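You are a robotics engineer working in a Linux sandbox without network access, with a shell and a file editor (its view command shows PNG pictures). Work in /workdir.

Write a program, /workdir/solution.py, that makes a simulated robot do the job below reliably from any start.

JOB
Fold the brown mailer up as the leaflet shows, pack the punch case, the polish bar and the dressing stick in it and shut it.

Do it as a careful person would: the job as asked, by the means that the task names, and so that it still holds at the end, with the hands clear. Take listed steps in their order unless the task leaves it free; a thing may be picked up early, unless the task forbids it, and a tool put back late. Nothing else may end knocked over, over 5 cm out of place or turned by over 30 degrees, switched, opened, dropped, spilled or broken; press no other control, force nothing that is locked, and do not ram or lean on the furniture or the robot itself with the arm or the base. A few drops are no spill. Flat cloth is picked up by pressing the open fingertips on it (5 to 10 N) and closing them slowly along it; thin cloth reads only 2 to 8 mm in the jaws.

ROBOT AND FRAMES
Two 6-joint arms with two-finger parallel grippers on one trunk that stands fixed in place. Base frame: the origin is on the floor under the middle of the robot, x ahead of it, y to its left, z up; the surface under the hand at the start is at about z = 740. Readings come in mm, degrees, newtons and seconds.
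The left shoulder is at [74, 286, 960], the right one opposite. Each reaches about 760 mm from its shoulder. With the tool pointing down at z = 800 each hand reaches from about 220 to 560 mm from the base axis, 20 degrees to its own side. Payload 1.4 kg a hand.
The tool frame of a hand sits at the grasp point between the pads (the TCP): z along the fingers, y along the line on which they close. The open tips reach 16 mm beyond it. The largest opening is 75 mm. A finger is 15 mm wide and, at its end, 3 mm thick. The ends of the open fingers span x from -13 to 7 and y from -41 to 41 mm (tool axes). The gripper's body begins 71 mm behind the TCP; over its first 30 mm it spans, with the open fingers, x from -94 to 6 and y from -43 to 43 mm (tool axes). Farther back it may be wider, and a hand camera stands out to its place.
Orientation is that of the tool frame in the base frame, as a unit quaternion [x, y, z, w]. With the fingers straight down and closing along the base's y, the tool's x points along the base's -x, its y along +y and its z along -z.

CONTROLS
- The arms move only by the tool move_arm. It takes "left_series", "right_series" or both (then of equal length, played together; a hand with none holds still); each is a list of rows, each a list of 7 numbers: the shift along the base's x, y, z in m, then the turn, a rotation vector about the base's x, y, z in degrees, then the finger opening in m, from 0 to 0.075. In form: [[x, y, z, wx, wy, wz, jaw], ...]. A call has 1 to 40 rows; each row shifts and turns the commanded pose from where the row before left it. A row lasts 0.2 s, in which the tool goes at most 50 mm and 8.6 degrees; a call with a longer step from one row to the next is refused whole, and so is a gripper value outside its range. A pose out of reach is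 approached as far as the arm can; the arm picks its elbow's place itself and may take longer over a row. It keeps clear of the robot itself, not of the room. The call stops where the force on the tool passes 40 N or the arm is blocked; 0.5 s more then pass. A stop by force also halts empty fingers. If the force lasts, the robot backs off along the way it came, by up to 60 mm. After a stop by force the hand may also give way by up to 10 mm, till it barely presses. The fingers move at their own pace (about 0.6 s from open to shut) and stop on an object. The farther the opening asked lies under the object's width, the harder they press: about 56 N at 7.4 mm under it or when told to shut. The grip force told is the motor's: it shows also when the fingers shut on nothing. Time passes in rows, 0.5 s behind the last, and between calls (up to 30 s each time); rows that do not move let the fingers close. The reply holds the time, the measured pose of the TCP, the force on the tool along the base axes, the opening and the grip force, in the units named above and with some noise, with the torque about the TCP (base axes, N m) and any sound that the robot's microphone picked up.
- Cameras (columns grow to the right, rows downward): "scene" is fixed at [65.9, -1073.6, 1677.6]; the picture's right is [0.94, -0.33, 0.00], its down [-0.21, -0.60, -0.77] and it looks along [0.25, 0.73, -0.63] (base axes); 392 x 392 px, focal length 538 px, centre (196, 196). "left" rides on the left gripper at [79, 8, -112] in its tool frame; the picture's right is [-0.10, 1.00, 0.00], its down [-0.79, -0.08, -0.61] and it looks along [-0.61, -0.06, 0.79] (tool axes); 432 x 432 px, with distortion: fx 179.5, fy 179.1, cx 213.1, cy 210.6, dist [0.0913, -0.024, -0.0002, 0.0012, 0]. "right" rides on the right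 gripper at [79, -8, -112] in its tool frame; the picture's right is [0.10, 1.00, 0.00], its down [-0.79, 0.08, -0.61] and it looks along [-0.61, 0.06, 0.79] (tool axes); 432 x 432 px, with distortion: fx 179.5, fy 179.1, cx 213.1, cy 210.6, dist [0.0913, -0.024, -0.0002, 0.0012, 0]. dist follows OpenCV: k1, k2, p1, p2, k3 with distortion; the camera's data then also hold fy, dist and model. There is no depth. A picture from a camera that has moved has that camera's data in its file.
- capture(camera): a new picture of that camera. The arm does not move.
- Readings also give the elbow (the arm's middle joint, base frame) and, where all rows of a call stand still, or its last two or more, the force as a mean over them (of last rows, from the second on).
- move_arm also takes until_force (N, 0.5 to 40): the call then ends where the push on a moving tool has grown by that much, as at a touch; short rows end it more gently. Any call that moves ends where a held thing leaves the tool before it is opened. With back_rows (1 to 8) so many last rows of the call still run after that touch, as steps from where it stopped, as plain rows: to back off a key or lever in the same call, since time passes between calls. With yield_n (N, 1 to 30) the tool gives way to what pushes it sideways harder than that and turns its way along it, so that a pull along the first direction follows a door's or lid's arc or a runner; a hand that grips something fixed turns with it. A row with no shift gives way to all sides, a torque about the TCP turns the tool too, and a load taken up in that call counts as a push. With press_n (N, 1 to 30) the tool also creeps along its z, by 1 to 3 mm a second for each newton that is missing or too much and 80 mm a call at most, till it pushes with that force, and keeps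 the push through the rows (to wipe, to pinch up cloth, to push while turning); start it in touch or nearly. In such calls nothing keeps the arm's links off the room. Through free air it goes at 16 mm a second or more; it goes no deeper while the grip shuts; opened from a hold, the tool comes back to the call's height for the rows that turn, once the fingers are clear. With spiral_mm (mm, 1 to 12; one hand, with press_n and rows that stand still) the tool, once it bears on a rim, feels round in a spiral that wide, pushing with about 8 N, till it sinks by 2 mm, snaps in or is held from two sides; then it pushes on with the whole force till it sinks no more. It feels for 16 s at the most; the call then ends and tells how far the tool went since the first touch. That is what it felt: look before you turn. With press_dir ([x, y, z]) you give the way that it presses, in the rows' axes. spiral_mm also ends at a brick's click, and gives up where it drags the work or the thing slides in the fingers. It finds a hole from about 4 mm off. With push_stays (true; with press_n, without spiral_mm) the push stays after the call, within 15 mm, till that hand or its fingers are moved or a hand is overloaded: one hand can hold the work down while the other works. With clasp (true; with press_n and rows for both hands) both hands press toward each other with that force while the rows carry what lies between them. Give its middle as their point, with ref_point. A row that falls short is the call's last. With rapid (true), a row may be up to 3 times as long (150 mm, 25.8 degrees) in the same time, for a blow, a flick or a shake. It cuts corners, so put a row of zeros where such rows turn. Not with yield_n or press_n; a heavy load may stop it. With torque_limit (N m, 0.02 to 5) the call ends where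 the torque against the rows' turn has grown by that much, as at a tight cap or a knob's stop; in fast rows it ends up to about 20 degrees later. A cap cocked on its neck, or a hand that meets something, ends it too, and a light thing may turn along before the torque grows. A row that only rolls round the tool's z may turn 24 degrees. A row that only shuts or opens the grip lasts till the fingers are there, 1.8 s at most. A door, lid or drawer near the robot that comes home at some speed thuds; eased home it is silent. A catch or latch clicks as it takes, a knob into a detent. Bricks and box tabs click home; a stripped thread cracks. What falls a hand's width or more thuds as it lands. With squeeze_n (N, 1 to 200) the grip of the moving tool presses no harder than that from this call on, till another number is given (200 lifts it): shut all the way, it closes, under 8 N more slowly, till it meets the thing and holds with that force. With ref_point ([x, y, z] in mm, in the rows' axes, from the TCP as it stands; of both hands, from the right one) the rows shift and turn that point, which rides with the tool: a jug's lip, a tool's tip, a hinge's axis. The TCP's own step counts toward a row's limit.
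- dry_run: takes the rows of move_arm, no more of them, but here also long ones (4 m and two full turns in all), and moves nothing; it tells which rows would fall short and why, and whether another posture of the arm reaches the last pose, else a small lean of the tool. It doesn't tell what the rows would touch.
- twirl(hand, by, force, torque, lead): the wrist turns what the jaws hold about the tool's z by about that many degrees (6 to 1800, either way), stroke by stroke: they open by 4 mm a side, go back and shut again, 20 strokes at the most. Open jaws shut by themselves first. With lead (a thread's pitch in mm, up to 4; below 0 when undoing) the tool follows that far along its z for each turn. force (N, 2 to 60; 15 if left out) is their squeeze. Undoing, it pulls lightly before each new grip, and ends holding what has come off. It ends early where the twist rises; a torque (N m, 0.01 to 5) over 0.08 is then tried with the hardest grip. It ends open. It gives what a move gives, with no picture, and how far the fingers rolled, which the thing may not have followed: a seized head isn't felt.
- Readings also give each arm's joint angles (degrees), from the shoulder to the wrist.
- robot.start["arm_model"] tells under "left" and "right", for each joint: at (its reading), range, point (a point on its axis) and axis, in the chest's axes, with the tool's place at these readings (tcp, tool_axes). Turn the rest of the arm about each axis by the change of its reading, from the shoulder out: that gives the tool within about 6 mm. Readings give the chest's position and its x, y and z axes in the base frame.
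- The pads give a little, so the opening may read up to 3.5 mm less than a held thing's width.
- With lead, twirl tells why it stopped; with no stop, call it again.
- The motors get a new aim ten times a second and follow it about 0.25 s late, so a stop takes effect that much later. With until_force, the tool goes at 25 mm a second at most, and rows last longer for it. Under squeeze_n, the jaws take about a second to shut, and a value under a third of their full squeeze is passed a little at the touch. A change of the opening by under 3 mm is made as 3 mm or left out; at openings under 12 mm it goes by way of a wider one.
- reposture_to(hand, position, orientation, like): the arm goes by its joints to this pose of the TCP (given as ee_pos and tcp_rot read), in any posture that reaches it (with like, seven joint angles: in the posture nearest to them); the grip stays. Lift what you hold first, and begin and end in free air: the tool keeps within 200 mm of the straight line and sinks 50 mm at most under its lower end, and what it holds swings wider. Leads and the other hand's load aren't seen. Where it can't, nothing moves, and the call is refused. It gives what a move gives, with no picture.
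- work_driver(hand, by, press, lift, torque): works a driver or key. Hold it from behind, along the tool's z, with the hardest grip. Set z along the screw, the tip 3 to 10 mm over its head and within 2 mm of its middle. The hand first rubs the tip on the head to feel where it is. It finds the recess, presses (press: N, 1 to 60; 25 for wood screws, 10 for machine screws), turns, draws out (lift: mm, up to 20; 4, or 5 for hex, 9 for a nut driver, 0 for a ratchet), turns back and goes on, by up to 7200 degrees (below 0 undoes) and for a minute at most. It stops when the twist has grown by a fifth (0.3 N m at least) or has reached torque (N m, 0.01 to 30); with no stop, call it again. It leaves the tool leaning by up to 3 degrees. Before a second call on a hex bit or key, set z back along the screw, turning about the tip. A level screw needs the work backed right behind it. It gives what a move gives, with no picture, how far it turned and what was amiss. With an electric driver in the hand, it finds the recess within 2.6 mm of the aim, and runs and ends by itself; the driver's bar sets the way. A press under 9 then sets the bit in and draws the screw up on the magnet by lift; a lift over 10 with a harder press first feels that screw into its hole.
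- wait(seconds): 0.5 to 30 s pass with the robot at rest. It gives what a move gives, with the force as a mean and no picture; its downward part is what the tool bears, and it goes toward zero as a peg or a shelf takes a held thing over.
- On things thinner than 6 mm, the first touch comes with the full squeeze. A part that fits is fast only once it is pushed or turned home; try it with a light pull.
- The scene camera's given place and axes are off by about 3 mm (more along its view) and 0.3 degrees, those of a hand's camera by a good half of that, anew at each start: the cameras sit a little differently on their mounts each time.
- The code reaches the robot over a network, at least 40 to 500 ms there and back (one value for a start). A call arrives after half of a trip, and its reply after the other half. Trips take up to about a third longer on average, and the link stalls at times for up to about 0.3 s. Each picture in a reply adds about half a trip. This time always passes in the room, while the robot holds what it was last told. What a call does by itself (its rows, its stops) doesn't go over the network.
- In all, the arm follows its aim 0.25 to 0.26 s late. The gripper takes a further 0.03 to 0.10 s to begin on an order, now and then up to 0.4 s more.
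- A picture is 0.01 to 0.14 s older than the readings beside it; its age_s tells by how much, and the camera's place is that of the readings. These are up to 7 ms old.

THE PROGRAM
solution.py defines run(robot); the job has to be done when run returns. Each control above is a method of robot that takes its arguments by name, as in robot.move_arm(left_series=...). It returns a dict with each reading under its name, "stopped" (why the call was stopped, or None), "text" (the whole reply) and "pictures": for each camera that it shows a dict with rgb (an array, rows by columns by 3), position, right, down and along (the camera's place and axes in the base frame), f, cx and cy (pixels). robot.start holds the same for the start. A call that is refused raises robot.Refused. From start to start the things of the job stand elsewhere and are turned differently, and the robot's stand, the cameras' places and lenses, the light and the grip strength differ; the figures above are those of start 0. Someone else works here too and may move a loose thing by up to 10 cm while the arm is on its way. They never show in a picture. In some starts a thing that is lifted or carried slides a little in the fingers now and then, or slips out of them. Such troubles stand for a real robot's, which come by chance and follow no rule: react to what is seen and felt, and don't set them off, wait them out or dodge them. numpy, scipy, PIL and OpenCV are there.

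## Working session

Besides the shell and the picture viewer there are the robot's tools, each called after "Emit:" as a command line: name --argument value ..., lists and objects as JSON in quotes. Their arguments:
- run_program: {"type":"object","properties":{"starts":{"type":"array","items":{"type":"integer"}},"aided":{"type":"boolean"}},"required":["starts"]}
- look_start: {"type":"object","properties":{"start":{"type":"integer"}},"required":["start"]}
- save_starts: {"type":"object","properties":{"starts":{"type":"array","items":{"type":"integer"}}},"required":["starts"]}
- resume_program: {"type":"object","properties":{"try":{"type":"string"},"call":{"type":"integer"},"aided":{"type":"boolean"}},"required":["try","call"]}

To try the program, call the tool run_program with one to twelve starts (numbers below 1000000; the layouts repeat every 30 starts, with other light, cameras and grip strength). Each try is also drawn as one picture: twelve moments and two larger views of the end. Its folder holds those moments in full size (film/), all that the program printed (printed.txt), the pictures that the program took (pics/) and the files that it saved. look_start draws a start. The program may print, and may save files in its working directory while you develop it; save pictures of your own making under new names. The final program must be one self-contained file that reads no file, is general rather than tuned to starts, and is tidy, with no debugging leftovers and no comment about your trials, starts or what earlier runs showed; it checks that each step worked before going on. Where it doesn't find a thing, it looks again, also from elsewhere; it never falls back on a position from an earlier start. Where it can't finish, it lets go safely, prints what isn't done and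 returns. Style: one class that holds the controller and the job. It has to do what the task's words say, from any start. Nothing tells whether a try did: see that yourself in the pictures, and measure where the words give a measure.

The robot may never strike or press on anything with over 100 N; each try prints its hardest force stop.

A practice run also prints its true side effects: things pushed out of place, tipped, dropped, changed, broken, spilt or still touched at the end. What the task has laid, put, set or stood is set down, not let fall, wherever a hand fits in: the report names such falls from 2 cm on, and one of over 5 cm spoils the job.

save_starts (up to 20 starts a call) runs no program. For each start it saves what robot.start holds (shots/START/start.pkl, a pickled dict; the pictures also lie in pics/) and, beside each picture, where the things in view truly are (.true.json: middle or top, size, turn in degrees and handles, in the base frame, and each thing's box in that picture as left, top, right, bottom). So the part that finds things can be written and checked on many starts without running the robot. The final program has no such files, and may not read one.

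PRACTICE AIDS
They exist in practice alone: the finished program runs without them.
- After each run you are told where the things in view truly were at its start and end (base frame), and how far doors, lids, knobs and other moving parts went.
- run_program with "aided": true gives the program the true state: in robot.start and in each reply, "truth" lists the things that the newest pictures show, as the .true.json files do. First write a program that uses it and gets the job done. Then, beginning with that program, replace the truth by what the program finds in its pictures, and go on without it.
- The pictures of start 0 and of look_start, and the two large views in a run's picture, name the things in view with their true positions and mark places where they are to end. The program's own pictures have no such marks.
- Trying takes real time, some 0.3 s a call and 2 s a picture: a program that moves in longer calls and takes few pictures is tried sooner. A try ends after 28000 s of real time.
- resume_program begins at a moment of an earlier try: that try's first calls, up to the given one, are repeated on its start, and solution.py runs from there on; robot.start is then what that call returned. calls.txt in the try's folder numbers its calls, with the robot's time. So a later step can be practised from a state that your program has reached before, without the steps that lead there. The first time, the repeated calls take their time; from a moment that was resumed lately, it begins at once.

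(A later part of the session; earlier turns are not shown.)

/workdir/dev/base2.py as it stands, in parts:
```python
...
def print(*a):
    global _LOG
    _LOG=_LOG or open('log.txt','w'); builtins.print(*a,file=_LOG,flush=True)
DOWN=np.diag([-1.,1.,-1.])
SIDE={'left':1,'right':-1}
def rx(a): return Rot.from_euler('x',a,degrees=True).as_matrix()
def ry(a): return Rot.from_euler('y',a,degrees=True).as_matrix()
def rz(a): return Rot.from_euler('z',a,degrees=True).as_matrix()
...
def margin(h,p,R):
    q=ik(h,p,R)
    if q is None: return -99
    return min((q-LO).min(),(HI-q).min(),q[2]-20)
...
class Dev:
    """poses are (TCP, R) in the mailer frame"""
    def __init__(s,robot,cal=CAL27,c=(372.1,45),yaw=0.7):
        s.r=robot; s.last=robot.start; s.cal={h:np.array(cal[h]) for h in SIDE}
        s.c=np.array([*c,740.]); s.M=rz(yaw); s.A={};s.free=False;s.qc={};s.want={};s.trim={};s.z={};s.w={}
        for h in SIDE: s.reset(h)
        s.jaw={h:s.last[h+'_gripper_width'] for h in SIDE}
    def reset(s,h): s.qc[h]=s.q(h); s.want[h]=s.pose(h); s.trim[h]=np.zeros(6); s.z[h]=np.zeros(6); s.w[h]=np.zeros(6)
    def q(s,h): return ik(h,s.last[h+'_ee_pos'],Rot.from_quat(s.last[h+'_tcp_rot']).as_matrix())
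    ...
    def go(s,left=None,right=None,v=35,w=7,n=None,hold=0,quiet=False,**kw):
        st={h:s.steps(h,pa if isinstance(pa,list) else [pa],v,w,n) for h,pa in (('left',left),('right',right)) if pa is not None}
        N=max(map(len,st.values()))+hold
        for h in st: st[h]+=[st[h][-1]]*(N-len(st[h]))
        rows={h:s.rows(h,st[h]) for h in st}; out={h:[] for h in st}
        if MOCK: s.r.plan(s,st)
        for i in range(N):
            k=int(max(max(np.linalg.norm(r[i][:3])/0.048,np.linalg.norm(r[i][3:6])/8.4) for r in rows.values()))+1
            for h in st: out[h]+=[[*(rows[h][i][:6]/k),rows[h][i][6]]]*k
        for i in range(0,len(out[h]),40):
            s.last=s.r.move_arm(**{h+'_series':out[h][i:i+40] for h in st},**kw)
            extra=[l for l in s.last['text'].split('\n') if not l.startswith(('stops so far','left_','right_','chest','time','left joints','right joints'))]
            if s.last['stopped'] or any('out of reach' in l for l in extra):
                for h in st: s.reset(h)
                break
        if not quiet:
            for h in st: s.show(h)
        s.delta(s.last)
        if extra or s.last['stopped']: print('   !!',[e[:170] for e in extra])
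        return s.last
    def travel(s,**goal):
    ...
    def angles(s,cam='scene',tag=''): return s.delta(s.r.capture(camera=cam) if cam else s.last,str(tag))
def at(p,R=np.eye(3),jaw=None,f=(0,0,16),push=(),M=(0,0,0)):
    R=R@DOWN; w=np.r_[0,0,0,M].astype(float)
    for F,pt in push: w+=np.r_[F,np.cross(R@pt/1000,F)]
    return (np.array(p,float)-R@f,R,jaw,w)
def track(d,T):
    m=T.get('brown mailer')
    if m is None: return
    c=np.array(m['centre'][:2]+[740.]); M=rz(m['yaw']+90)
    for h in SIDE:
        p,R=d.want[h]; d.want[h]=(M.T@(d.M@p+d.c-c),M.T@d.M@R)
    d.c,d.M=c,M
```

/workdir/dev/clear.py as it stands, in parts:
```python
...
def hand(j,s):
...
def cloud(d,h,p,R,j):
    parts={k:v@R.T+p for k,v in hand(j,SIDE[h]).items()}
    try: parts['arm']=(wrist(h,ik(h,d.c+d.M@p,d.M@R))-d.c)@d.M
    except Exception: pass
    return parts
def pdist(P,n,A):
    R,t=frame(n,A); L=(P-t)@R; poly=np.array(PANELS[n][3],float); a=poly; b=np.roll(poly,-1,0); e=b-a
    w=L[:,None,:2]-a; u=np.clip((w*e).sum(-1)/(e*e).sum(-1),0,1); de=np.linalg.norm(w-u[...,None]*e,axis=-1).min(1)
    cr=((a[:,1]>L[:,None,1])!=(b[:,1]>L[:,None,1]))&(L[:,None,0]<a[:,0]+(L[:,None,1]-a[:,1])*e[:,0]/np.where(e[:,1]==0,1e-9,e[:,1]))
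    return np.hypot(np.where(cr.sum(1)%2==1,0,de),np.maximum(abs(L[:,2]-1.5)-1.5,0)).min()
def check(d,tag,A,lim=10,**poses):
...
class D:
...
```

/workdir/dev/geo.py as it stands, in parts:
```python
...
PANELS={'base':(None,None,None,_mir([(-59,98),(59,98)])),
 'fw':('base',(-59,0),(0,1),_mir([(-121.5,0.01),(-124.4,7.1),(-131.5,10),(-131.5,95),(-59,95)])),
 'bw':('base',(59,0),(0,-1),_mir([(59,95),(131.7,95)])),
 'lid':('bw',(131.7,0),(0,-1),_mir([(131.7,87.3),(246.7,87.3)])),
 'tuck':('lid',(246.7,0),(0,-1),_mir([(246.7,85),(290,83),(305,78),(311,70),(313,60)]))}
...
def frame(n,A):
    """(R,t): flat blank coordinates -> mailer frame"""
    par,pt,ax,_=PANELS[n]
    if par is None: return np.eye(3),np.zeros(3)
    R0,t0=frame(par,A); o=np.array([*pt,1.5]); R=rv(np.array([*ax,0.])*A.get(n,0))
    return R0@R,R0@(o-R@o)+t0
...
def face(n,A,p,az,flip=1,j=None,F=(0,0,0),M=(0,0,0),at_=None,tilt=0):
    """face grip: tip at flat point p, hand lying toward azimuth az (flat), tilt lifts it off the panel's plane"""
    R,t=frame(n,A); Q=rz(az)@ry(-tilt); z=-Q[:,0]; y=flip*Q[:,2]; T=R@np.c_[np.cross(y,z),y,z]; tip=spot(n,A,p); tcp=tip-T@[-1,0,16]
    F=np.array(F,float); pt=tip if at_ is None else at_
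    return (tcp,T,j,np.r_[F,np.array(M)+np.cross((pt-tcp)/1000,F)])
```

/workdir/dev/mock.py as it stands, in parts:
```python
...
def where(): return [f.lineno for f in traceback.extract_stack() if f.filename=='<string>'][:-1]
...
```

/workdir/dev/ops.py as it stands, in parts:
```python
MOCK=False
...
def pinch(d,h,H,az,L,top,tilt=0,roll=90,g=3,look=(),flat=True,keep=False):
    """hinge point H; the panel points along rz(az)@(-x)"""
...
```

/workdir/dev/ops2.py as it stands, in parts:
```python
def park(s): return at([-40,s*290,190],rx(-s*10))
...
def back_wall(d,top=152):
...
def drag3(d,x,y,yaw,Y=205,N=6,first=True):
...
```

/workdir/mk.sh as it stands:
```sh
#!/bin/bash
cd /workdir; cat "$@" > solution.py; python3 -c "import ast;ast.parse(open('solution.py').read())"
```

```bash
cd /workdir && ./lg.sh; cat lg.sh mont.py
```

```text
   > 115  fw=84.1 rfe=-7.4 m=[353, -18, 742, 1, 0]
t130.2 r tip[  93.5 -117.5    2.6] err[-1.5  0.6 -2. ] [-0.1  0.7 -0.3] F[4.6, 2.7, 12.1] jaw 66.0 
   > 130  bw=7.2 rbe=4.7
t131.4 r tip[  93.4 -117.1    5.1] err[-1.4  0.9 -1.4] [ 0.1  0.5 -0. ] F[2.4, 1.5, 12.4] jaw 66.0 
   > 131  bw=9.6 rbe=7.7
   > 131 10 
t133.0 r tip[  92.7 -117.1    7.5] err[-1.5  0.8 -1.5] [ 0.4  0.9 -0.2] F[3.2, 2.4, 11.1] jaw 66.0 
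   > 133  bw=13.1
   > 133 14 
t134.6 r tip[  92.1 -117.2    9.7] err[-1.4  0.8 -1.8] [ 0.2  0.9 -0.1] F[4.1, 1.9, 11.0] jaw 65.6 
   > 135  bw=16.9
   > 135 18 
t136.5 r tip[  90.1 -117.    13.1] err[-1.8  1.  -2. ] [ 0.1  1.1 -0.3] F[2.7, 0.5, 10.5] jaw 65.6 
   > 136  bw=22.8
   > 136 24 
t138.3 r tip[  88.2 -116.7   16.5] err[-2.   1.3 -2.1] [ 0.1  0.9 -0.2] F[1.7, 1.8, 9.9] jaw 65.6 
   > 138  bw=29.0
   > 138 30 
t140.1 r tip[  85.3 -116.8   20.3] err[-2.1  1.2 -2.6] [ 0.2  0.8 -0.2] F[0.3, 2.7, 12.6] jaw 65.3 
   > 140  bw=36.9
   > 140 38 
t141.9 r tip[  81.5 -117.7   23.8] err[-2.4  0.4 -3.1] [ 0.1  0.6 -0.4] F[-0.5, 0.4, 13.7] jaw 65.3 
   > 142  bw=45.2
   > 142 46 
t143.8 r tip[  78.3 -116.7   26.5] err[-2.6  1.3 -2.9] [ 0.3  0.6 -0.1] F[0.4, 2.1, 12.3] jaw 65.3 
   > 144  bw=51.1
   > 144 52 
t145.5 r tip[  75.  -117.3   28.6] err[-2.2  0.7 -3.5] [ 0.1  0.5 -0.3] F[-0.3, 0.1, 14.1] jaw 65.3 
   > 146  bw=58.1
   > 146 59 
#!/bin/bash
cd /workdir; f=$(ls -d runs/*/ | tail -1); cat ${f}log.txt | tail -${1:-60}; grep -A12 Traceback ${f}printed.txt | tail -6
import sys,glob,cv2,numpy as np
# mont.py run cam [cols scale crop(x0,y0,x1,y1) first last]
run=sorted(glob.glob(f'runs/{sys.argv[1]}*'))[-1]; cam=sys.argv[2]
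kw=dict(a.split('=') for a in sys.argv[3:])
fs=sorted(glob.glob(f'{run}/pics/*_{cam}.png')) if cam!='film' else sorted(glob.glob(f'{run}/film/*.png'))
if 'n' in kw:
    ns=set(int(x) for x in kw['n'].split(',')); fs=[f for f in fs if int(f.split('/')[-1].split('_')[0]) in ns]
if 'r' in kw:
    a,b=map(int,kw['r'].split(',')); fs=[f for f in fs if a<=int(f.split('/')[-1].split('_')[0])<=b]
if 'last' in kw: fs=fs[-int(kw['last']):]
ims=[]
for f in fs:
    im=cv2.imread(f)
    if 'left' in f or 'right' in f: im=im[::-1,::-1].copy()
    if cam=='*': im=cv2.resize(im,(432,432))
    if 'c' in kw: x0,y0,x1,y1=map(int,kw['c'].split(',')); im=im[y0:y1,x0:x1]
    s=float(kw.get('s',1)); im=cv2.resize(im,None,fx=s,fy=s,interpolation=cv2.INTER_CUBIC if s>1 else cv2.INTER_AREA)
    cv2.putText(im,f.split('/')[-1][:-4],(3,14),0,0.5,(0,255,255),1); ims.append(im)
k=int(kw.get('k',4))
while len(ims)%k: ims.append(0*ims[0])
out=np.vstack([np.hstack(ims[i:i+k]) for i in range(0,len(ims),k)]); cv2.imwrite(kw.get('o','v/a.png'),out); print(run,out.shape)
```

```bash
cd /workdir && cat > dev/e32.py <<'E'
def run(robot):
    d=Dev(robot); track(d,d.angles('right')); d.A={'fw':84}
    back_wall(d)
E
./mk.sh dev/base2.py dev/geo.py dev/ops.py dev/ops2.py dev/e32.py; cat dev/mock.py dev/clear.py; tail -3 runs/049_start27/calls.txt | cut -c1-200; sed -n 55,63p runs/048_start27/calls.txt | cut -c1-150
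```

```text
import pickle,sys,builtins,numpy as np,traceback
from scipy.spatial.transform import Rotation as Rot
g={}; exec(open('/workdir/solution.py').read().replace("open('log.txt','w')","open('/tmp/mocklog.txt','w')"),g); exec(open('/workdir/dev/clear.py').read(),g)
src=open('/workdir/solution.py').read().split('\n')
def where(): return [f.lineno for f in traceback.extract_stack() if f.filename=='<string>'][:-1]
class Mock:
    def __init__(s):
        s.start=pickle.load(open('/workdir/shots/27/start.pkl','rb')); s.r=dict(s.start); s.r['stopped']=None; s.r['text']=''; s.n=0; s.r['truth']=[]; s.at={}
    def plan(s,d,st):
        worst={}; N=len(next(iter(st.values())))
        for i in sorted({*range(0,N,2),N-1}):
            for h in st: s.at[h]=st[h][i]
            C={h:g['cloud'](d,h,*s.at[h][:3]) for h in s.at}
            def note(k,v): worst[k]=min(worst.get(k,99),round(v))
            for h in st:
                for k,P in C[h].items():
                    if k=='finger' and not d.free: continue
                    note(f'{h[0]} {k}/table',P[:,2].min())
                    for n in g['PANELS']: note(f'{h[0]} {k}/{n}',g['pdist'](P,n,d.A))
                    B=P@d.M.T+d.c; B=B[(abs(B[:,1])<260)&(B[:,2]<900)]
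                    if len(B): note(f'{h[0]} {k}/robot',B[:,0].min()-180)
            if len(C)==2: note('hands',g['cKDTree'](np.vstack(list(C['left'].values()))).query(np.vstack(list(C['right'].values())))[0].min()-12)
        bad={k:v for k,v in worst.items() if v<7}
        if bad: print('line',where(),bad)
    def move_arm(s,**k):
        s.n+=1
        for h in ('left','right'):
            p=np.array(s.r[h+'_ee_pos']); R=Rot.from_quat(s.r[h+'_tcp_rot']); worst=(99,)
            for row in k.get(h+'_series',[]):
                if np.linalg.norm(row[:3])>0.05 or np.linalg.norm(row[3:6])>8.6: print('row too long',s.n,h,np.round(row,3))
                p=p+np.array(row[:3])*1000; R=Rot.from_rotvec(row[3:6],degrees=True)*R; m=g['margin'](h,p,R.as_matrix())
                if m<worst[0]: worst=(round(m,1),p,g['ik'](h,p,R.as_matrix()))
                s.r[h+'_gripper_width']=row[6]*1000
            if worst[0]<6: print('call',s.n,'line',where(),h,*worst)
            s.r[h+'_ee_pos']=list(p); s.r[h+'_tcp_rot']=list(R.as_quat())
        return dict(s.r)
    def capture(s,camera): return dict(s.r)
    def wait(s,seconds): return dict(s.r)
g['MOCK']=True; g['Dev'].settle=lambda *a,**k:None
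g['run'](Mock())
# offline: hand point cloud against the mailer, table and the other hand
import numpy as np,cv2
from scipy.spatial import cKDTree
def box(x,y,z,d=6):
    g=[np.linspace(a,b,max(2,int(abs(b-a)/d)+1)) for a,b in (x,y,z)]; P=np.stack(np.meshgrid(*g,indexing='ij'),-1); m=np.ones(P.shape[:3],bool); m[1:-1,1:-1,1:-1]=0; return P[m]
def hand(j,s):
    parts={}
    f=[]
    for z in np.arange(16,-61,-3.):
        x0=np.interp(z,[-60,-55,-42,16],[-72,-70,-55,-9]); t=np.interp(z,[-60,0,16],[21,5,3])
        for x in np.linspace(x0,6.5,int((6.5-x0)/4)+2):
            for sg in (1,-1): f+=[(x,sg*j/2,z),(x,sg*(j/2+t),z)]
    parts['finger']=np.array(f); w=max(43,j/2+22)
    parts['rack']=np.r_[box((-94,-70),(-w,w),(-71,-60)),box((-94,6),(-43,43),(-88,-71))]
    a=np.radians(np.arange(0,360,15)); parts['cyl']=np.array([(-44+28*np.cos(b),28*np.sin(b),z) for b in a for z in np.arange(-200,-88,8.)])
    parts['cam']=np.r_[box((66,92),(8*s-13,8*s+13),(-133,-107)),box((-16,70),(8*s-5,8*s+5),(-125,-115))]
    return parts
def wrist(h,q):
    pts,ax,tcp,R=chain(h,q); out=[]
    a=np.radians(np.arange(0,360,30))
    def tube(p0,p1,r):
        d=(p1-p0)/np.linalg.norm(p1-p0); u=np.cross(d,[0.3,0.5,0.8]); u/=np.linalg.norm(u); v=np.cross(d,u)
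        return [p0+(p1-p0)*t+r*(np.cos(b)*u+np.sin(b)*v) for t in np.linspace(0,1,int(np.linalg.norm(p1-p0)/10)+2) for b in a]
    W=pts[4]; out+=tube(W+(pts[3]-W)*0.4,W+(pts[3]-W)*1.4,32); out+=tube(pts[3],pts[2],30)
    out+=tube(W,W+85*ax[4]*SIDE[h],30)
    return np.array(out)
def cloud(d,h,p,R,j):
    parts={k:v@R.T+p for k,v in hand(j,SIDE[h]).items()}
    try: parts['arm']=(wrist(h,ik(h,d.c+d.M@p,d.M@R))-d.c)@d.M
    except Exception: pass
    return parts
def pdist(P,n,A):
    R,t=frame(n,A); L=(P-t)@R; poly=np.array(PANELS[n][3],float); a=poly; b=np.roll(poly,-1,0); e=b-a
    w=L[:,None,:2]-a; u=np.clip((w*e).sum(-1)/(e*e).sum(-1),0,1); de=np.linalg.norm(w-u[...,None]*e,axis=-1).min(1)
    cr=((a[:,1]>L[:,None,1])!=(b[:,1]>L[:,None,1]))&(L[:,None,0]<a[:,0]+(L[:,None,1]-a[:,1])*e[:,0]/np.where(e[:,1]==0,1e-9,e[:,1]))
    return np.hypot(np.where(cr.sum(1)%2==1,0,de),np.maximum(abs(L[:,2]-1.5)-1.5,0)).min()
def check(d,tag,A,lim=10,**poses):
    C={}; out=[]
    for h,po in poses.items():
        j=po[2] if po[2] is not None else 3; C[h]=cloud(d,h,po[0],po[1],j); q=ik(h,d.c+d.M@po[0],d.M@po[1])
        s=f"{h[0]} m{margin(h,d.c+d.M@po[0],d.M@po[1]):.0f} q{None if q is None else np.round(q).astype(int)}"
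        for k,P in C[h].items():
            if P[:,2].min()<lim+(10 if k!='finger' else -5): s+=f' {k}/table {P[:,2].min():.0f}'
            for n in PANELS:
                v=pdist(P,n,A)
                if v<lim: s+=f' {k}/{n} {v:.0f}'
            B=P@d.M.T+d.c; B=B[(abs(B[:,1])<330)&(B[:,2]<900)]
            if len(B) and B[:,0].min()<195: s+=f' {k}/robot x={B[:,0].min():.0f}'
        out.append(s)
    if len(C)==2:
        v=cKDTree(np.vstack(list(C['left'].values()))).query(np.vstack(list(C['right'].values())))[0].min(); out.append(f'hands {v:.0f}')
    builtins.print(tag,' | '.join(out))
class D:
    def __init__(s,x,y,yaw=0): s.c=np.array([x,y,740.]); s.M=rz(yaw)
86 144.1 s capture
87 145.5 s move_arm
88 145.9 s capture
55 100.7 s capture
56 102.0 s move_arm
57 104.0 s move_arm
58 107.1 s move_arm
59 107.5 s capture
60 109.2 s move_arm
61 115.4 s move_arm
62 116.6 s move_arm
63 117.9 s move_arm
```

Emit:
resume_program --try "048_start27" --call 61 --aided true

```text
start 27: the program ran to its end; ended at 194 s after 46 calls; force stops 0; side effects: none; picture: runs/050_start27/film.png
truly, at the start (base frame, mm): brown mailer middle [372.0, 45.0, 741.0], turned -89.0 degrees; punch case middle [620.0, 321.0, 748.0], turned 93.0 degrees; brown mailer inside top [376.0, 45.0, 743.0], turned -89.0 degrees; polish bar middle [560.0, -230.0, 748.0], turned 149.0 degrees; dressing stick middle [361.0, -315.0, 748.0], turned -6.0 degrees; brown mailer right inner wall middle [376.0, -169.0, 741.0], turned to 0.0 degrees (shut 90.0, open 0.0); brown mailer right wall top middle [375.0, -130.0, 741.0], turned to 0.0 degrees (shut 90.0, open 0.0); brown mailer right outer wall middle [375.0, -90.0, 741.0], turned to -0.0 degrees (shut 90.0,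 open 0.0); brown mailer left front ear middle [276.0, 165.0, 741.0], turned to -0.0 degrees (shut 90.0, open 0.0); brown mailer left outer wall middle [370.0, 180.0, 741.0], turned to -0.0 degrees (shut 90.0, open 0.0); brown mailer right back ear middle [469.0, -75.0, 741.0], turned to 0.0 degrees (shut 90.0, open 0.0); brown mailer front wall middle [277.0, 43.0, 741.0], turned to -0.0 degrees (shut 90.0, open 0.0); brown mailer right front ear middle [280.0, -78.0, 741.0], turned to -0.0 degrees (shut 90.0, open 0.0); brown mailer left wall top middle [370.0, 220.0, 741.0], turned to 0.0 degrees (shut 90.0, open 0.0); brown mailer left inner wall middle [369.0, 259.0, 741.0], turned to 0.0 degrees (shut 90.0, open 0.0); brown mailer left back ear middle [465.0, 168.0, 741.0], turned to 0.0 degrees (shut 90.0, open 0.0)
truly, at the end (base frame, mm): brown mailer middle [308.0, -25.0, 741.0], turned -93.0 degrees; punch case middle [620.0, 321.0, 748.0], turned 93.0 degrees; brown mailer inside top [312.0, -25.0, 743.0], turned -93.0 degrees; polish bar middle [563.0, -230.0, 748.0], turned 148.0 degrees; dressing stick middle [361.0, -315.0, 748.0], turned -6.0 degrees; brown mailer left inner wall middle [320.0, 189.0, 742.0], turned to 0.1 degrees (shut 90.0, open 0.0); brown mailer right lid wing middle [395.0, -144.0, 867.0], turned to 0.0 degrees (shut 90.0, open 0.0); brown mailer left lid wing middle [407.0, 84.0, 867.0], turned to 1.0 degrees (shut 90.0, open 0.0); brown mailer left wall top middle [317.0, 150.0, 742.0], turned to -0.1 degrees (shut 90.0, open 0.0); brown mailer left front ear middle [248.0, 100.0, 776.0], turned to -7.4 degrees (shut 90.0, open 0.0); brown mailer right inner wall middle [296.0, -239.0, 742.0], turned to 0.0 degrees (shut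 90.0, open 0.0); brown mailer left outer wall middle [315.0, 110.0, 742.0], turned to 0.0 degrees (shut 90.0, open 0.0); brown mailer left back ear middle [383.0, 93.0, 775.0], turned to 1.0 degrees (shut 90.0, open 0.0); brown mailer right wall top middle [299.0, -199.0, 742.0], turned to 0.1 degrees (shut 90.0, open 0.0); brown mailer right front ear middle [235.0, -142.0, 776.0], turned to -7.4 degrees (shut 90.0, open 0.0); brown mailer right back ear middle [370.0, -150.0, 775.0], turned to -0.5 degrees (shut 90.0, open 0.0)
truly, parts that move: brown mailer right inner wall turns from 90 (shut) to 0 (open) degrees: 0 at the start, 0 to 0.1 on the way, 0 at the end; brown mailer right wall top turns from 90 (shut) to 0 (open) degrees: 0 at the start, -0.1 to 0.1 on the way, 0.1 at the end; brown mailer right outer wall turns from 90 (shut) to 0 (open) degrees: -0 at the start, -0 to 0.3 on the way, 0 at the end; brown mailer left front ear turns from 90 (shut) to 0 (open) degrees: -0 at the start, -7.4 to -0 on the way, -7.4 at the end; brown mailer left outer wall turns from 90 (shut) to 0 (open) degrees: -0 at the start, -0.3 to 1.9 on the way, 0 at the end; brown mailer right back ear turns from 90 (shut) to 0 (open) degrees: 0 at the start, -0.5 to 1.4 on the way, -0.5 at the end; brown mailer front wall turns from 90 (shut) to 0 (open) degrees: -0 at the start, -0 to 84.1 on the way, 83.1 at the end; brown mailer right front ear turns from 90 (shut) to 0 (open) degrees: -0 at the start, -7.4 to -0 on the way, -7.4 at the end
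```

```bash
cd /workdir && ./lg.sh
```

```text
   > 115  fw=84.1 rfe=-7.4 m=[353, -18, 742, 1, 0]
t136.3 r tip[  94.4 -114.9    3.1] err[-0.8  3.  -1.4] [ 0.3  0.1 -0. ] F[3.4, 2.0, 13.8] jaw 65.6 
   > 136  bw=8.7
t139.7 r tip[  75.  -114.8   28.7] err[-2.2  3.1 -3.3] [0.3 0.5 0.2] F[1.3, -0.3, 13.6] jaw 65.3 
   > 140  bw=60.0
   > 140 59 
t144.9 l tip[ 78.9 133.1  47.4] err[-5.   1.8 -0. ] [-0.1  0.6 -0. ] F[4.6, 2.1, -1.0] jaw 36.0 
t147.9 l tip[ 78.8 132.9  47.7] err[0. 0. 0.] [0. 0. 0.] F[-1.3, -0.1, -0.5] jaw 2.0 
   > 148  bw=56.2 lbe=4.4
   !! ['stopped in row 4 (right hand): the held thing left the tool; the commanded pose is now the measured one']
   > 148 grip 
   > 150  lbe=2.4 m=[367, -24, 745, 4, 3]
   > 153  lfe=-7.4
   > 153 away 
t155.8 l tip[ 62.9 129.9  58.9] err[ 3.9 -1.4  5.1] [-0.6 -1.2 -0.6] F[6.6, 1.0, -0.5] jaw 2.0 
   > 156  bw=86.9 lbe=-3.0 m=[364, -25, 747, 4, 4]
   > 156 90 
t158.2 l tip[ 42.3 127.3  55.6] err[ 3.5 -4.   5.9] [-0.5 -2.6 -0.8] F[3.4, 0.4, -3.4] jaw 2.0 
   > 158  bw=112.7 lbe=-5.2 low=1.9 m=[361, -26, 749, 2, 4]
   > 158 115 
t160.6 l tip[ 31.9 126.9  49.9] err[ 5.6 -4.   7.3] [-0.5 -3.  -1. ] F[1.3, 2.9, 5.4] jaw 2.0 
   > 161  bw=132.2 lbe=-7.8 m=[358, -23, 747, -1, 5]
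   > 161 135 
   > 166 near 
t168.6 l tip[ 28.2 128.2  43.8] err[ 2.1 -2.8  1.3] [-0.2 -0.6 -0.5] F[0.3, -0.3, 1.4] jaw 2.0 
t168.6 r tip[ 37.7 -34.7  76.1] err[16.2 11.7 29.9] [-0.9 -6.5 -7.6] F[0.3, 0.6, 1.1] jaw 0.0 
   > 169  bw=133.8 m=[359, -28, 743, -2, 2]
   > 169 press 
t171.1 l tip[ 28.2 128.1  43.7] err[ 2.1 -2.9  1.2] [-0.3 -0.5 -0.4] F[-1.3, 0.2, 1.6] jaw 36.0 
   > 171  bw=112.9 lbe=0.7 low=0.1 l=1.9 m=[356, -31, 741, -1, 0]
t172.3 l tip[ 18.5 159.6  53. ] err[-0.9  0.2 -2.5] [ 0.2 -0.3 -0.2] F[0.8, -0.5, 2.9] jaw 36.0 
   > 172 off 
t175.9 r tip[ 22.5 -39.9  63.1] err[ 6.8  6.9 22.6] [-2.8 -4.7 -6.9] F[1.0, 1.7, 1.7] jaw 0.0 
   > 176  bw=116.3 m=[350, -32, 741, -2, 0]
   > 176 142 
t178.2 r tip[ 14.4 -45.6  51.5] err[ 2.7  1.4 16.3] [-3.6 -3.9 -6.7] F[2.0, 0.7, 2.4] jaw 0.0 
   > 178  bw=120.1 l=0.3 m=[342, -34, 741, -4, 0]
   > 178 148 
t180.3 r tip[  6.4 -50.   43.4] err[-2.8 -2.7 11.9] [-4.6 -2.9 -6.8] F[-0.3, -0.9, 2.8] jaw 0.0 
   > 180  bw=124.0 m=[335, -35, 741, -5, 0]
   > 180 152 
t183.1 r tip[ 50.5 -31.   85. ] err[20.5 15.2 32. ] [-0.4 -7.1 -6.7] F[-4.0, -2.5, -1.2] jaw 0.0 
   > 183  bw=93.0 m=[308, -25, 742, -3, 0]
   > 183 back 
t185.1 r tip[170.1 -24.4 133.6] err[32.1 20.4 43.2] [ 1.7 -9.4 -6.9] F[-6.5, -3.1, -1.1] jaw 0.0 
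   > 185  bw=74.3
   > 185 free 
```

```bash
cd /workdir
cat > /tmp/c1.py <<'E'
exec(open('/workdir/dev/base2.py').read()); exec(open('/workdir/dev/geo.py').read()); exec(open('/workdir/dev/clear.py').read())
for x0 in (350,):
  d=D(x0,-15)
  for az in (63,75,90):
    for bw,e in ((58,5),(90,0),(135,-9),(148,-22),(148,-30),(148,-40),(152,-35)):
        A={'fw':84,'lfe':-7,'rfe':-7,'bw':bw,'lbe':e,'rbe':-20 if bw>140 else 0}
        check(d,f'az{az} bw{bw} e{e}',A,left=face('lbe',A,(112,131),az,-1,3))
E
python3 /tmp/c1.py
```

```text
az63 bw58 e5 l m24 q[  6  55  83  54  26 -67] finger/lbe 0 finger/lwing 4
az63 bw90 e0 l m26 q[  7  34 118  14  28 -75] finger/lbe 0 finger/lwing 4
az63 bw135 e-9 l m22 q[ 10  30 153 -45  34 -93] finger/lbe 0 finger/lwing 7
az63 bw148 e-22 l m5 q[  13   27  153  -37   41 -113] finger/lbe 0 finger/lwing 8
az63 bw148 e-30 l m-3 q[  15   22  148  -18   45 -121] finger/lbe 0
az63 bw148 e-40 l m-11 q[  18   19  140   -1   51 -129] finger/lbe 0
az63 bw152 e-35 l m-7 q[  17   20  148  -18   49 -125] finger/lbe 0
az75 bw58 e5 l m13 q[  3  53  94  37  15 -61] finger/lbe 0 cam/table -6
az75 bw90 e0 l m13 q[  3  40 119  10  15 -78] finger/lbe 0 cam/table -3
az75 bw135 e-9 l m10 q[   5   36  143  -27   19 -108] finger/lbe 0 cam/table 14
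az75 bw148 e-22 l m-14 q[   7   31  141  -10   28 -132] finger/lbe 0
az75 bw148 e-30 l m-21 q[   9   28  135    6   34 -139] finger/lbe 0
az75 bw148 e-40 l m-26 q[  13   27  128   21   42 -144] finger/lbe 0
az75 bw152 e-35 l m-23 q[  11   26  136    6   39 -141] finger/lbe 0
az90 bw58 e5 l m3 q[  0  56 119 -55   5   2] finger/lbe 0 cam/table -36 cam/liw 0
az90 bw90 e0 l m-10 q[  0  61 127 -98   0   0] finger/lbe 0 cam/table -38
az90 bw135 e-9 l m-58 q[   1   55  111   55    8 -176] finger/lbe 0 rack/table 18 cam/table -13 arm/table 15
az90 bw148 e-22 l m-54 q[   3   46  116   43   20 -172] finger/lbe 0
az90 bw148 e-30 l m-52 q[   5   43  113   47   27 -170] finger/lbe 0
az90 bw148 e-40 l m-49 q[   9   41  107   53   36 -167] finger/lbe 0
az90 bw152 e-35 l m-50 q[   7   40  115   43   32 -168] finger/lbe 0
```

```bash
cd /workdir && cat > /tmp/c1.py <<'E'
exec(open('/workdir/dev/base2.py').read()); exec(open('/workdir/dev/geo.py').read()); exec(open('/workdir/dev/clear.py').read())
for x0,y0,yw in ((350,-15,0),(350,-50,0),(350,-15,-10),(350,-15,10)):
  d=D(x0,y0,yw); builtins.print(x0,y0,yw)
  for az,p in ((55,(108,133)),(63,(112,131))):
    for bw,e in ((58,5),(148,-20),(148,-26)):
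        A={'fw':84,'lfe':-7,'rfe':-7,'bw':bw,'lbe':e,'rbe':-20 if bw>140 else 0}
        check(d,f'az{az} bw{bw} e{e}',A,left=face('lbe',A,p,az,-1,3))
E
python3 /tmp/c1.py
```

```text
350 -15 0
az55 bw58 e5 l m27 q[  8  56  77  61  33 -69] finger/lbe 0 finger/lwing 1 rack/lwing 1
az55 bw148 e-20 l m14 q[  17   29  158  -53   50 -104] finger/lbe 0 finger/lwing 1 rack/lwing 2
az55 bw148 e-26 l m8 q[  18   23  155  -39   53 -110] finger/lbe 0 finger/lwing 5 rack/lwing 3
az63 bw58 e5 l m24 q[  6  55  83  54  26 -67] finger/lbe 0 finger/lwing 4
az63 bw148 e-20 l m7 q[  13   29  154  -42   40 -111] finger/lbe 0 finger/lwing 6
az63 bw148 e-26 l m0 q[  14   24  151  -27   43 -118] finger/lbe 0
350 -50 0
az55 bw58 e5 l m30 q[ 12  56  78  54  32 -60] finger/lbe 0 finger/lwing 1 rack/lwing 1
az55 bw148 e-20 l m19 q[ 25  31 156 -56  56 -97] finger/lbe 0 finger/lwing 1 rack/lwing 2
az55 bw148 e-26 l m15 q[  26   25  153  -42   58 -103] finger/lbe 0 finger/lwing 5 rack/lwing 3
az63 bw58 e5 l m23 q[ 10  53  86  43  25 -57] finger/lbe 0 finger/lwing 4
az63 bw148 e-20 l m16 q[  20   31  153  -49   45 -102] finger/lbe 0 finger/lwing 6
az63 bw148 e-26 l m9 q[  21   26  150  -34   47 -109] finger/lbe 0
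350 -15 -10
az55 bw58 e5 l m1 q[ 10  73  44  87  35 -81] finger/lbe 0 finger/lwing 1 rack/lwing 1
az55 bw148 e-20 l m-1 q[  13   29  146  -30   41 -119] finger/lbe 0 finger/lwing 1 rack/lwing 2
az55 bw148 e-26 l m-7 q[  14   26  143  -19   44 -125] finger/lbe 0 finger/lwing 5 rack/lwing 3
az63 bw58 e5 l m5 q[  8  72  51  83  28 -82] finger/lbe 0 finger/lwing 4
az63 bw148 e-20 l m-12 q[   9   31  140  -14   33 -130] finger/lbe 0 finger/lwing 6
az63 bw148 e-26 l m-18 q[  11   29  136   -3   37 -136] finger/lbe 0
350 -15 10
az55 bw58 e5 l m30 q[  5  44 101  37  32 -54] finger/lbe 0 finger/lwing 1 rack/lwing 1
az55 bw148 e-20 l m8 q[ 25  32 167 -72  64 -89] finger/lbe 0 finger/lwing 1 rack/lwing 2 arm/robot x=175
az55 bw148 e-26 l m11 q[ 25  23 164 -55  65 -95] finger/lbe 0 finger/lwing 5 rack/lwing 3
az63 bw58 e5 l m23 q[  3  43 107  25  25 -49] finger/lbe 0 finger/lwing 4
az63 bw148 e-20 l m9 q[ 19  32 166 -68  52 -94] finger/lbe 0 finger/lwing 6 arm/robot x=186
az63 bw148 e-26 l m13 q[  20   23  162  -49   53 -101] finger/lbe 0
```

```bash
cd /workdir && python3 - <<'E'
s=open('dev/base2.py').read()
s=s.replace("""                for h in st: s.reset(h)
                break""","""                for h in SIDE:
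                    if h in st or f'({h} hand)' in s.last['text']: s.reset(h)
                break""")
open('dev/base2.py','w').write(s)
E
cat > dev/ops3.py <<'E'
def WM(t): return 0.0052*(0.4*t+8)
def back_wall(d,top=148):
    th=58
    d.travel(right=[at([-20,-117,140],rz(0),75),at([90,-117,90],rz(90),75)],left=park(1))
    for it in range(3):
        P=pinch(d,'right',(59,-117),180,69.5,th+1,0,roll=-90,g=-1,keep=True); d.A['bw']=th
        if MOCK or d.last['right_gripper_width']>58: break
        d.go(right=P(3,th,75),hold=2,quiet=True); d.go(right=P(30,0),quiet=True); track(d,d.angles('right','again'))
    def W(t,j=None,out=0,m=0,N=0):
        F=m/0.118
        return face('lbe',{'bw':t,'lbe':np.interp(t,[58,80,105,135,148],[5,0,0,-9,-22])},(112+0.44*out,131+0.9*out),63,-1,j,F=(0,0,-F-N),at_=np.array([59*(N-F)/(N+F+1e-9),95,0]))
    d.travel(left=W(th,36,out=32)); d.go(left=W(th),v=20); d.go(left=W(th,0),hold=3,squeeze_n=200); d.angles('left','grip')
    d.go(right=P(3,th,75),left=W(th,m=WM(th),N=2),hold=2,quiet=True); d.go(right=[P(25,th-5),at([20,-215,130],rx(25)@rz(90),0)],quiet=True); d.angles('left','away')
    a=th
    for b in (90,115,135,142,top):
        d.A['bw']=b; d.go(left=[W(t,m=WM(t),N=2) for t in np.linspace(a,b,6)[1:]],hold=1); d.angles('left',b); a=b
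    def B(t,j=None,out=0): return face('lbe',{'bw':t,'lbe':np.interp(t,[85,135,148],[0,-9,-22])},(112+0.44*out,131+0.9*out),63,-1,j,F=(0,0,-np.interp(t,[85,148],[0,4])),at_=np.array([0,95,0]))
    d.go(left=[B(t) for t in np.linspace(top,86,8)],hold=1); d.A['bw']=85; d.angles('left','back')
    d.go(left=B(86,36),hold=2); d.go(left=B(86,out=32)); track(d,d.angles('left','off'))
    d.travel(left=park(1),right=park(-1)); track(d,d.angles('scene'))
E
cat > dev/e32.py <<'E'
def run(robot):
    d=Dev(robot); track(d,d.angles('right')); d.A={'fw':84}
    d.travel(left=park(1),right=park(-1)); track(d,d.angles())
    drag3(d,355,-45,3)
    back_wall(d)
E
./mk.sh dev/base2.py dev/geo.py dev/ops.py dev/ops2.py dev/ops3.py dev/e32.py; python3 dev/mock.py; sed -n 40,62p runs/048_start27/calls.txt | cut -c1-150 | tr '\n' ';'; grep -n "drag\|done" runs/048_start27/log.txt
```

```text
40 71.8 s move_arm;41 74.3 s move_arm;42 74.7 s capture;43 76.5 s move_arm;44 78.2 s move_arm;45 80.3 s move_arm;46 81.8 s move_arm;47 83.2 s move_arm;48 83.6 s capture;49 88.0 s move_arm;50 88.4 s capture;51 92.2 s move_arm;52 93.7 s move_arm;53 95.8 s move_arm;54 100.3 s move_arm;55 100.7 s capture;56 102.0 s move_arm;57 104.0 s move_arm;58 107.1 s move_arm;59 107.5 s capture;60 109.2 s move_arm;61 115.4 s move_arm;62 116.6 s move_arm;3:   > 14 drag 
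5:   > 21 drag 
38:   > 83 done 
40:   > 100 drag 
42:   > 107 drag 
```

Emit:
resume_program --try "048_start27" --call 50 --aided true

```text
start 27: the program ran to its end; ended at 202 s after 63 calls; force stops 0; side effects: none; picture: runs/051_start27/film.png
truly, at the start (base frame, mm): brown mailer middle [372.0, 45.0, 741.0], turned -89.0 degrees; punch case middle [620.0, 321.0, 748.0], turned 93.0 degrees; brown mailer inside top [376.0, 45.0, 743.0], turned -89.0 degrees; polish bar middle [560.0, -230.0, 748.0], turned 149.0 degrees; dressing stick middle [361.0, -315.0, 748.0], turned -6.0 degrees; brown mailer right inner wall middle [376.0, -169.0, 741.0], turned to 0.0 degrees (shut 90.0, open 0.0); brown mailer right wall top middle [375.0, -130.0, 741.0], turned to 0.0 degrees (shut 90.0, open 0.0); brown mailer right outer wall middle [375.0, -90.0, 741.0], turned to -0.0 degrees (shut 90.0, open 0.0); brown mailer left front ear middle [276.0, 165.0, 741.0], turned to -0.0 degrees (shut 90.0, open 0.0); brown mailer left outer wall middle [370.0, 180.0, 741.0], turned to -0.0 degrees (shut 90.0, open 0.0); brown mailer right back ear middle [469.0, -75.0, 741.0], turned to 0.0 degrees (shut 90.0, open 0.0); brown mailer front wall middle [277.0, 43.0, 741.0], turned to -0.0 degrees (shut 90.0, open 0.0); brown mailer right front ear middle [280.0, -78.0, 741.0], turned to -0.0 degrees (shut 90.0, open 0.0); brown mailer left wall top middle [370.0, 220.0, 741.0], turned to 0.0 degrees (shut 90.0, open 0.0); brown mailer left inner wall middle [369.0, 259.0, 741.0], turned to 0.0 degrees (shut 90.0, open 0.0); brown mailer left back ear middle [465.0, 168.0, 741.0], turned to 0.0 degrees (shut 90.0, open 0.0)
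truly, at the end (base frame, mm): brown mailer middle [360.0, -46.0, 741.0], turned -86.0 degrees; punch case middle [620.0, 321.0, 748.0], turned 93.0 degrees; brown mailer inside top [364.0, -46.0, 743.0], turned -86.0 degrees; polish bar middle [563.0, -230.0, 748.0], turned 148.0 degrees; dressing stick middle [361.0, -315.0, 748.0], turned -5.0 degrees; brown mailer left inner wall middle [344.0, 167.0, 742.0], turned to 0.1 degrees (shut 90.0, open 0.0); brown mailer right inner wall middle [377.0, -260.0, 743.0], turned to 0.4 degrees (shut 90.0, open 0.0); brown mailer left lid wing middle [431.0, 74.0, 870.0], turned to -0.0 degrees (shut 90.0, open 0.0); brown mailer right lid wing middle [449.0, -154.0, 870.0], turned to -0.0 degrees (shut 90.0, open 0.0); brown mailer left wall top middle [347.0, 128.0, 742.0], turned to -0.1 degrees (shut 90.0, open 0.0); brown mailer right wall top middle [374.0, -220.0, 742.0], turned to 0.5 degrees (shut 90.0, open 0.0); brown mailer left front ear middle [285.0, 70.0, 776.0], turned to -7.4 degrees (shut 90.0, open 0.0); brown mailer right front ear middle [303.0, -172.0, 776.0], turned to -7.4 degrees (shut 90.0, open 0.0); brown mailer left outer wall middle [350.0, 88.0, 742.0], turned to 0.4 degrees (shut 90.0, open 0.0); brown mailer right outer wall middle [371.0, -181.0, 742.0], turned to 0.3 degrees (shut 90.0, open 0.0); brown mailer left back ear middle [417.0, 80.0, 776.0], turned to -4.5 degrees (shut 90.0, open 0.0)
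truly, parts that move: brown mailer right inner wall turns from 90 (shut) to 0 (open) degrees: 0 at the start, 0 to 0.5 on the way, 0.4 at the end; brown mailer right wall top turns from 90 (shut) to 0 (open) degrees: 0 at the start, -0.1 to 0.7 on the way, 0.5 at the end; brown mailer right outer wall turns from 90 (shut) to 0 (open) degrees: -0 at the start, -1.7 to 0.3 on the way, 0.3 at the end; brown mailer left front ear turns from 90 (shut) to 0 (open) degrees: -0 at the start, -19.5 to -0 on the way, -7.4 at the end; brown mailer left outer wall turns from 90 (shut) to 0 (open) degrees: -0 at the start, -0 to 0.9 on the way, 0.4 at the end; brown mailer right back ear turns from 90 (shut) to 0 (open) degrees: 0 at the start, -19.2 to 1.5 on the way, -6.3 at the end; brown mailer front wall turns from 90 (shut) to 0 (open) degrees: -0 at the start, -0 to 146 on the way, 84.1 at the end; brown mailer right front ear turns from 90 (shut) to 0 (open) degrees: -0 at the start, -19.5 to 0.1 on the way, -7.4 at the end
```

```bash
cd /workdir && ./lg.sh
```

```text
   > 88  lfe=-7.4 rfe=-7.4 m=[390, -36, 742, 18, 0]
   > 95  fw=84.9
   > 102  m=[369, -45, 742, 8, 0]
   > 102 drag 
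   > 109  m=[362, -46, 742, 6, 0]
   > 109 drag 
   > 116  m=[359, -46, 742, 5, 0]
   > 116 drag 
t138.3 r tip[  93.7 -115.6    3. ] err[-1.6  2.2 -1.6] [ 0.6 -0.2  0.1] F[4.4, 0.8, 13.1] jaw 65.6 
   > 138  bw=8.8
t141.1 r tip[  87.6 -117.7   16.3] err[0. 0. 0.] [0. 0. 0.] F[0.3, 0.1, -0.1] jaw 50.3 
   > 141  bw=1.5 l=-1.6
   !! ['stopped in row 6 (right hand): the held thing left the tool; the commanded pose is now the measured one']
   > 141 59 
   > 146 again 
t158.4 r tip[  93.6 -116.4    2.9] err[-1.5  1.5 -1.7] [ 0.3  0.4 -0.2] F[3.5, 1.1, 13.4] jaw 65.6 
   > 158  bw=9.2
t161.7 r tip[  74.5 -116.7   28.3] err[-2.7  1.3 -3.5] [0.2 1.2 0.2] F[2.2, 1.3, 12.2] jaw 65.3 
   > 162  bw=60.2
   > 162 59 
t166.9 l tip[ 83.9 133.6  47.3] err[-0.2  2.3  0. ] [ 0.2 -0.6  0.2] F[2.2, -0.4, 0.8] jaw 36.0 
t168.7 l tip[ 82.  132.5  47.7] err[-2.   1.2  0.3] [-0.1  0.   0.2] F[1.3, 0.4, 0.2] jaw 2.0 
   > 169  bw=58.0 lbe=5.7
   > 169 grip 
   > 171  row=-1.7 m=[358, -45, 742, 3, 0]
   > 175  m=[361, -46, 742, 5, 0]
   > 175 away 
t178.0 l tip[ 59.4 133.5  51.2] err[ 0.3  2.1 -2.5] [-0.3 -0.9  0. ] F[2.1, 1.9, 4.0] jaw 2.0 
   > 178  bw=90.0 lbe=-0.4
   > 178 90 
t180.6 l tip[ 38.7 133.3  47.1] err[-0.1  1.9 -2.5] [ 0.1 -1.2  0. ] F[-0.5, 2.2, 6.5] jaw 2.0 
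   > 181  bw=115.8 lbe=-3.1
   > 181 115 
t183.2 l tip[ 26.2 133.2  39.9] err[-0.   2.2 -2.6] [-0.2 -1.  -0.1] F[2.1, 0.2, 5.7] jaw 2.0 
   > 183  bw=136.1 lbe=-7.9
   > 183 135 rbe=-1.8
t185.8 l tip[ 24.6 132.3  40. ] err[ 0.4  2.3 -1.6] [-0.6 -0.2  0.4] F[0.3, -0.9, 3.1] jaw 2.0 
   > 186  bw=141.4 lbe=-14.4 rbe=-9.3
   > 186 142 
t188.4 l tip[ 23.  131.3  42.5] err[0.8 2.7 1.5] [-1.6 -0.1  0.7] F[0.6, 1.0, 4.8] jaw 2.0 
   > 188  bw=145.0 lbe=-19.6 rbe=-18.4
   > 188 148 
t193.1 l tip[ 62.3 134.3  52.4] err[-0.5  2.9 -1.2] [-0.5 -0.4 -0. ] F[-0.9, 0.5, 0.9] jaw 2.0 
   > 193  bw=86.6 lbe=-0.1 rbe=-6.3
   > 193 back 
t195.3 l tip[ 61.8 134.7  51.4] err[-1.   3.3 -2.1] [-0.1 -0.   0.3] F[-1.2, 0.3, 0.4] jaw 36.0 
   > 195  bw=80.8 lbe=-4.5
t196.4 l tip[ 62.2 163.6  66.2] err[-1.8  3.3 -1.4] [-0.2 -0.7  0.4] F[4.0, -0.6, -3.4] jaw 36.0 
   > 196  row=0.3
   > 196 off 
```

```bash
cd /workdir
cat dev/e12.py; cat > /tmp/c2.py <<'E'
exec(open('/workdir/dev/base2.py').read()); exec(open('/workdir/dev/geo.py').read()); exec(open('/workdir/dev/clear.py').read())
import sys,itertools
d=D(390,0,0)
HP=hand(0,1); FG=HP['finger']
def pin(ear,A,R,rad=47,h=12):
    sx=-1 if 'f' in ear else 1
    Rp,t=frame(ear,A); T=R@DOWN; tip=Rp@[sx*(59+h),95+rad,1.5]+t; tcp=tip-T@[-1,0,16]
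    L=(FG@T.T+tcp-t)@Rp; poly=np.array(PANELS[ear][3],np.float32)
    ins=np.array([cv2.pointPolygonTest(poly,(float(a),float(b)),True)>-1 for a,b in L[:,:2]])
    k=np.argmax(np.where(ins,L[:,2]-0.02*abs(L[:,0]),-999)); tcp=tcp-Rp[:,2]*L[k,2]
    return tcp,T,abs(L[k,0])-59,L[k,1]-95
for ear in ('lfe','lbe'):
  for e in (-7,45,90,125,155):
    A={'fw':85,'bw':85,ear:e}
    if ear=='lbe': A['lfe']=85
    res=[]
    for lb,lo,yw in itertools.product((-10,0,10,20,30),(15,25,35,45),(-90,-60,-30,0,30,60)):
        R=ry(-lb)@rx(-lo)@rz(yw); tcp,T,ch,cr=pin(ear,A,R)
        if ch>24 or cr<40: continue
        m=margin('left',d.c+d.M@tcp,d.M@T)
        if m<12: continue
        C=cloud(d,'left',tcp,T,0); P=np.vstack(list(C.values()))[::3]; cl=min(pdist(P,n,A) for n in ('fw','bw','lid','lwing','tuck','lfe','lbe') if n!=ear)
        cl=min(cl,min(v[:,2].min() for k,v in C.items() if k!='finger')-10)
        if cl<9: continue
        res.append((lb,lo,yw,int(ch),int(cl)))
    builtins.print(ear,e,len(res),' '.join(f'{a},{b},{c}:{h}/{k}' for a,b,c,h,k in res[:60]))
E
time python3 /tmp/c2.py
```

```text
def run(robot):
    d=Dev(robot); track(d,d.angles('scene'))
    W=lambda th:ry(th-90); O=np.array([-59,-95,1.5])
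    def E(e,th=72,r=38,h=42,j=None,M=0,lean=0):
        A=W(th)@rz(e); return at(O+A@[0,-r,h],A@rx(lean)@rz(-90),j,(-1,0,16),M=(0,0,M*0.003*(0.4*max(e,0)+8)))
    d.go(right=E(15,h=130,j=50),quiet=True)
    hold(d,'left',20,55)
    d.go(right=E(15),v=20); d.settle('right'); d.go(right=E(15,j=0),hold=3,squeeze_n=200); d.angles('right')
    for a,b in ((15,45),(45,90),(90,125),(125,155)):
        d.go(right=[E(e,78,M=1) for e in np.linspace(a,b,8)[1:]]); d.angles('right',b)
    d.snap('scene')
    d.go(right=[E(e,75) for e in np.linspace(155,85,10)]); d.angles('right','back')
    d.go(right=E(85,75,j=40),hold=3); d.go(right=E(85,75,h=130)); d.angles('right','free'); d.angles()
lfe -7 21 0,25,30:21/34 0,35,30:17/15 10,15,60:16/42 10,25,60:12/29 10,35,30:20/25 20,15,-90:10/17 20,15,60:15/43 20,25,-90:9/28 20,25,60:13/29 20,35,-90:8/39 20,35,30:23/34 20,45,-90:11/20 20,45,30:19/16 30,15,-90:11/26 30,15,-60:16/24 30,15,60:16/43 30,25,-90:10/34 30,25,-60:16/33 30,25,60:15/29 30,35,60:13/9 30,45,30:21/20
lfe 45 53 -10,25,30:9/25 -10,35,-30:22/13 -10,35,0:13/14 -10,35,30:9/9 -10,45,-30:22/18 -10,45,0:13/12 0,25,0:17/9 0,25,30:10/32 0,25,60:15/31 0,35,0:15/10 0,35,30:10/20 0,35,60:16/9 0,45,0:15/22 10,15,0:23/25 10,15,30:12/20 10,15,60:13/39 10,25,0:20/24 10,25,30:12/32 10,25,60:15/32 10,35,0:20/25 10,35,30:11/30 10,35,60:16/11 10,45,-90:17/25 10,45,0:17/28 10,45,30:11/10 20,15,30:13/34 20,15,60:13/38 20,25,30:13/39 20,25,60:14/33 20,35,-90:17/28 20,35,0:22/41 20,35,30:13/38 20,35,60:16/12 20,45,-90:18/24 20,45,-60:17/17 20,45,-30:15/20 20,45,0:16/32 20,45,30:13/20 30,15,30:15/35 30,15,60:13/38 30,25,-90:16/16 30,25,0:16/41 30,25,30:15/39 30,25,60:14/32 30,35,-90:17/27 30,35,-60:17/28 30,35,-30:17/25 30,35,0:16/36 30,35,30:14/37 30,35,60:15/13 30,45,-90:18/21 30,45,0:17/21 30,45,30:14/24
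lfe 90 33 -10,25,60:15/18 -10,35,60:16/9 -10,45,-90:16/12 0,25,60:15/27 0,35,30:16/14 0,35,60:16/11 0,45,-90:17/21 10,15,60:13/25 10,25,60:15/26 10,35,30:15/15 10,35,60:16/12 10,45,-90:17/27 10,45,-60:18/15 10,45,30:16/12 20,15,30:12/13 20,15,60:13/28 20,25,30:13/11 20,25,60:14/33 20,35,30:14/13 20,35,60:16/14 20,45,-90:16/17 20,45,-60:18/19 20,45,30:15/22 30,15,30:11/19 30,15,60:13/24 30,25,30:12/26 30,25,60:14/30 30,35,-30:17/27 30,35,30:13/27 30,35,60:15/15 30,45,-90:15/10 30,45,-60:17/9 30,45,30:13/26
lfe 125 22 0,35,60:15/10 0,45,-90:17/21 10,15,60:12/19 10,25,60:13/19 10,35,-60:16/20 10,35,60:14/12 10,45,-60:18/20 20,25,0:11/16 20,25,30:13/13 20,25,60:12/14 20,35,-30:9/10 20,35,0:11/15 20,35,30:14/10 20,35,60:13/13 20,45,-60:18/18 20,45,-30:9/10 20,45,0:12/13 30,25,30:12/11 30,35,30:13/16 30,35,60:11/14 30,45,0:10/15 30,45,30:13/21
lfe 155 4 0,45,-90:17/9 0,45,-60:9/9 10,25,0:12/14 10,35,0:13/10
lbe -7 9 -10,15,0:11/14 -10,25,0:11/14 -10,35,0:17/18 -10,45,-60:15/11 -10,45,-30:23/28 0,35,30:23/16 0,45,-30:22/21 10,45,-30:20/13 30,45,0:23/17
lbe 45 23 -10,25,60:14/15 -10,35,30:16/9 -10,45,0:14/12 0,35,30:15/16 0,35,60:14/9 0,45,0:13/20 10,25,60:12/16 10,35,30:14/21 10,35,60:13/11 10,45,0:12/15 10,45,30:15/10 20,15,60:20/20 20,25,60:11/27 20,35,30:13/25 20,35,60:11/12 20,45,0:10/13 20,45,30:13/20 30,25,30:23/18 30,25,60:16/32 30,35,30:12/29 30,35,60:10/13 30,45,0:9/13 30,45,30:12/24
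lbe 90 9 0,35,60:16/11 0,45,-90:17/10 10,25,60:14/10 10,35,60:16/10 10,45,30:15/10 20,35,60:15/9 20,45,-60:17/9 20,45,30:13/9 30,45,30:12/9
lbe 125 0 
lbe 155 3 20,15,-90:15/13 30,15,-90:15/11 30,25,-60:17/10
real	0m10.853s
user	0m10.779s
sys	0m0.116s
```

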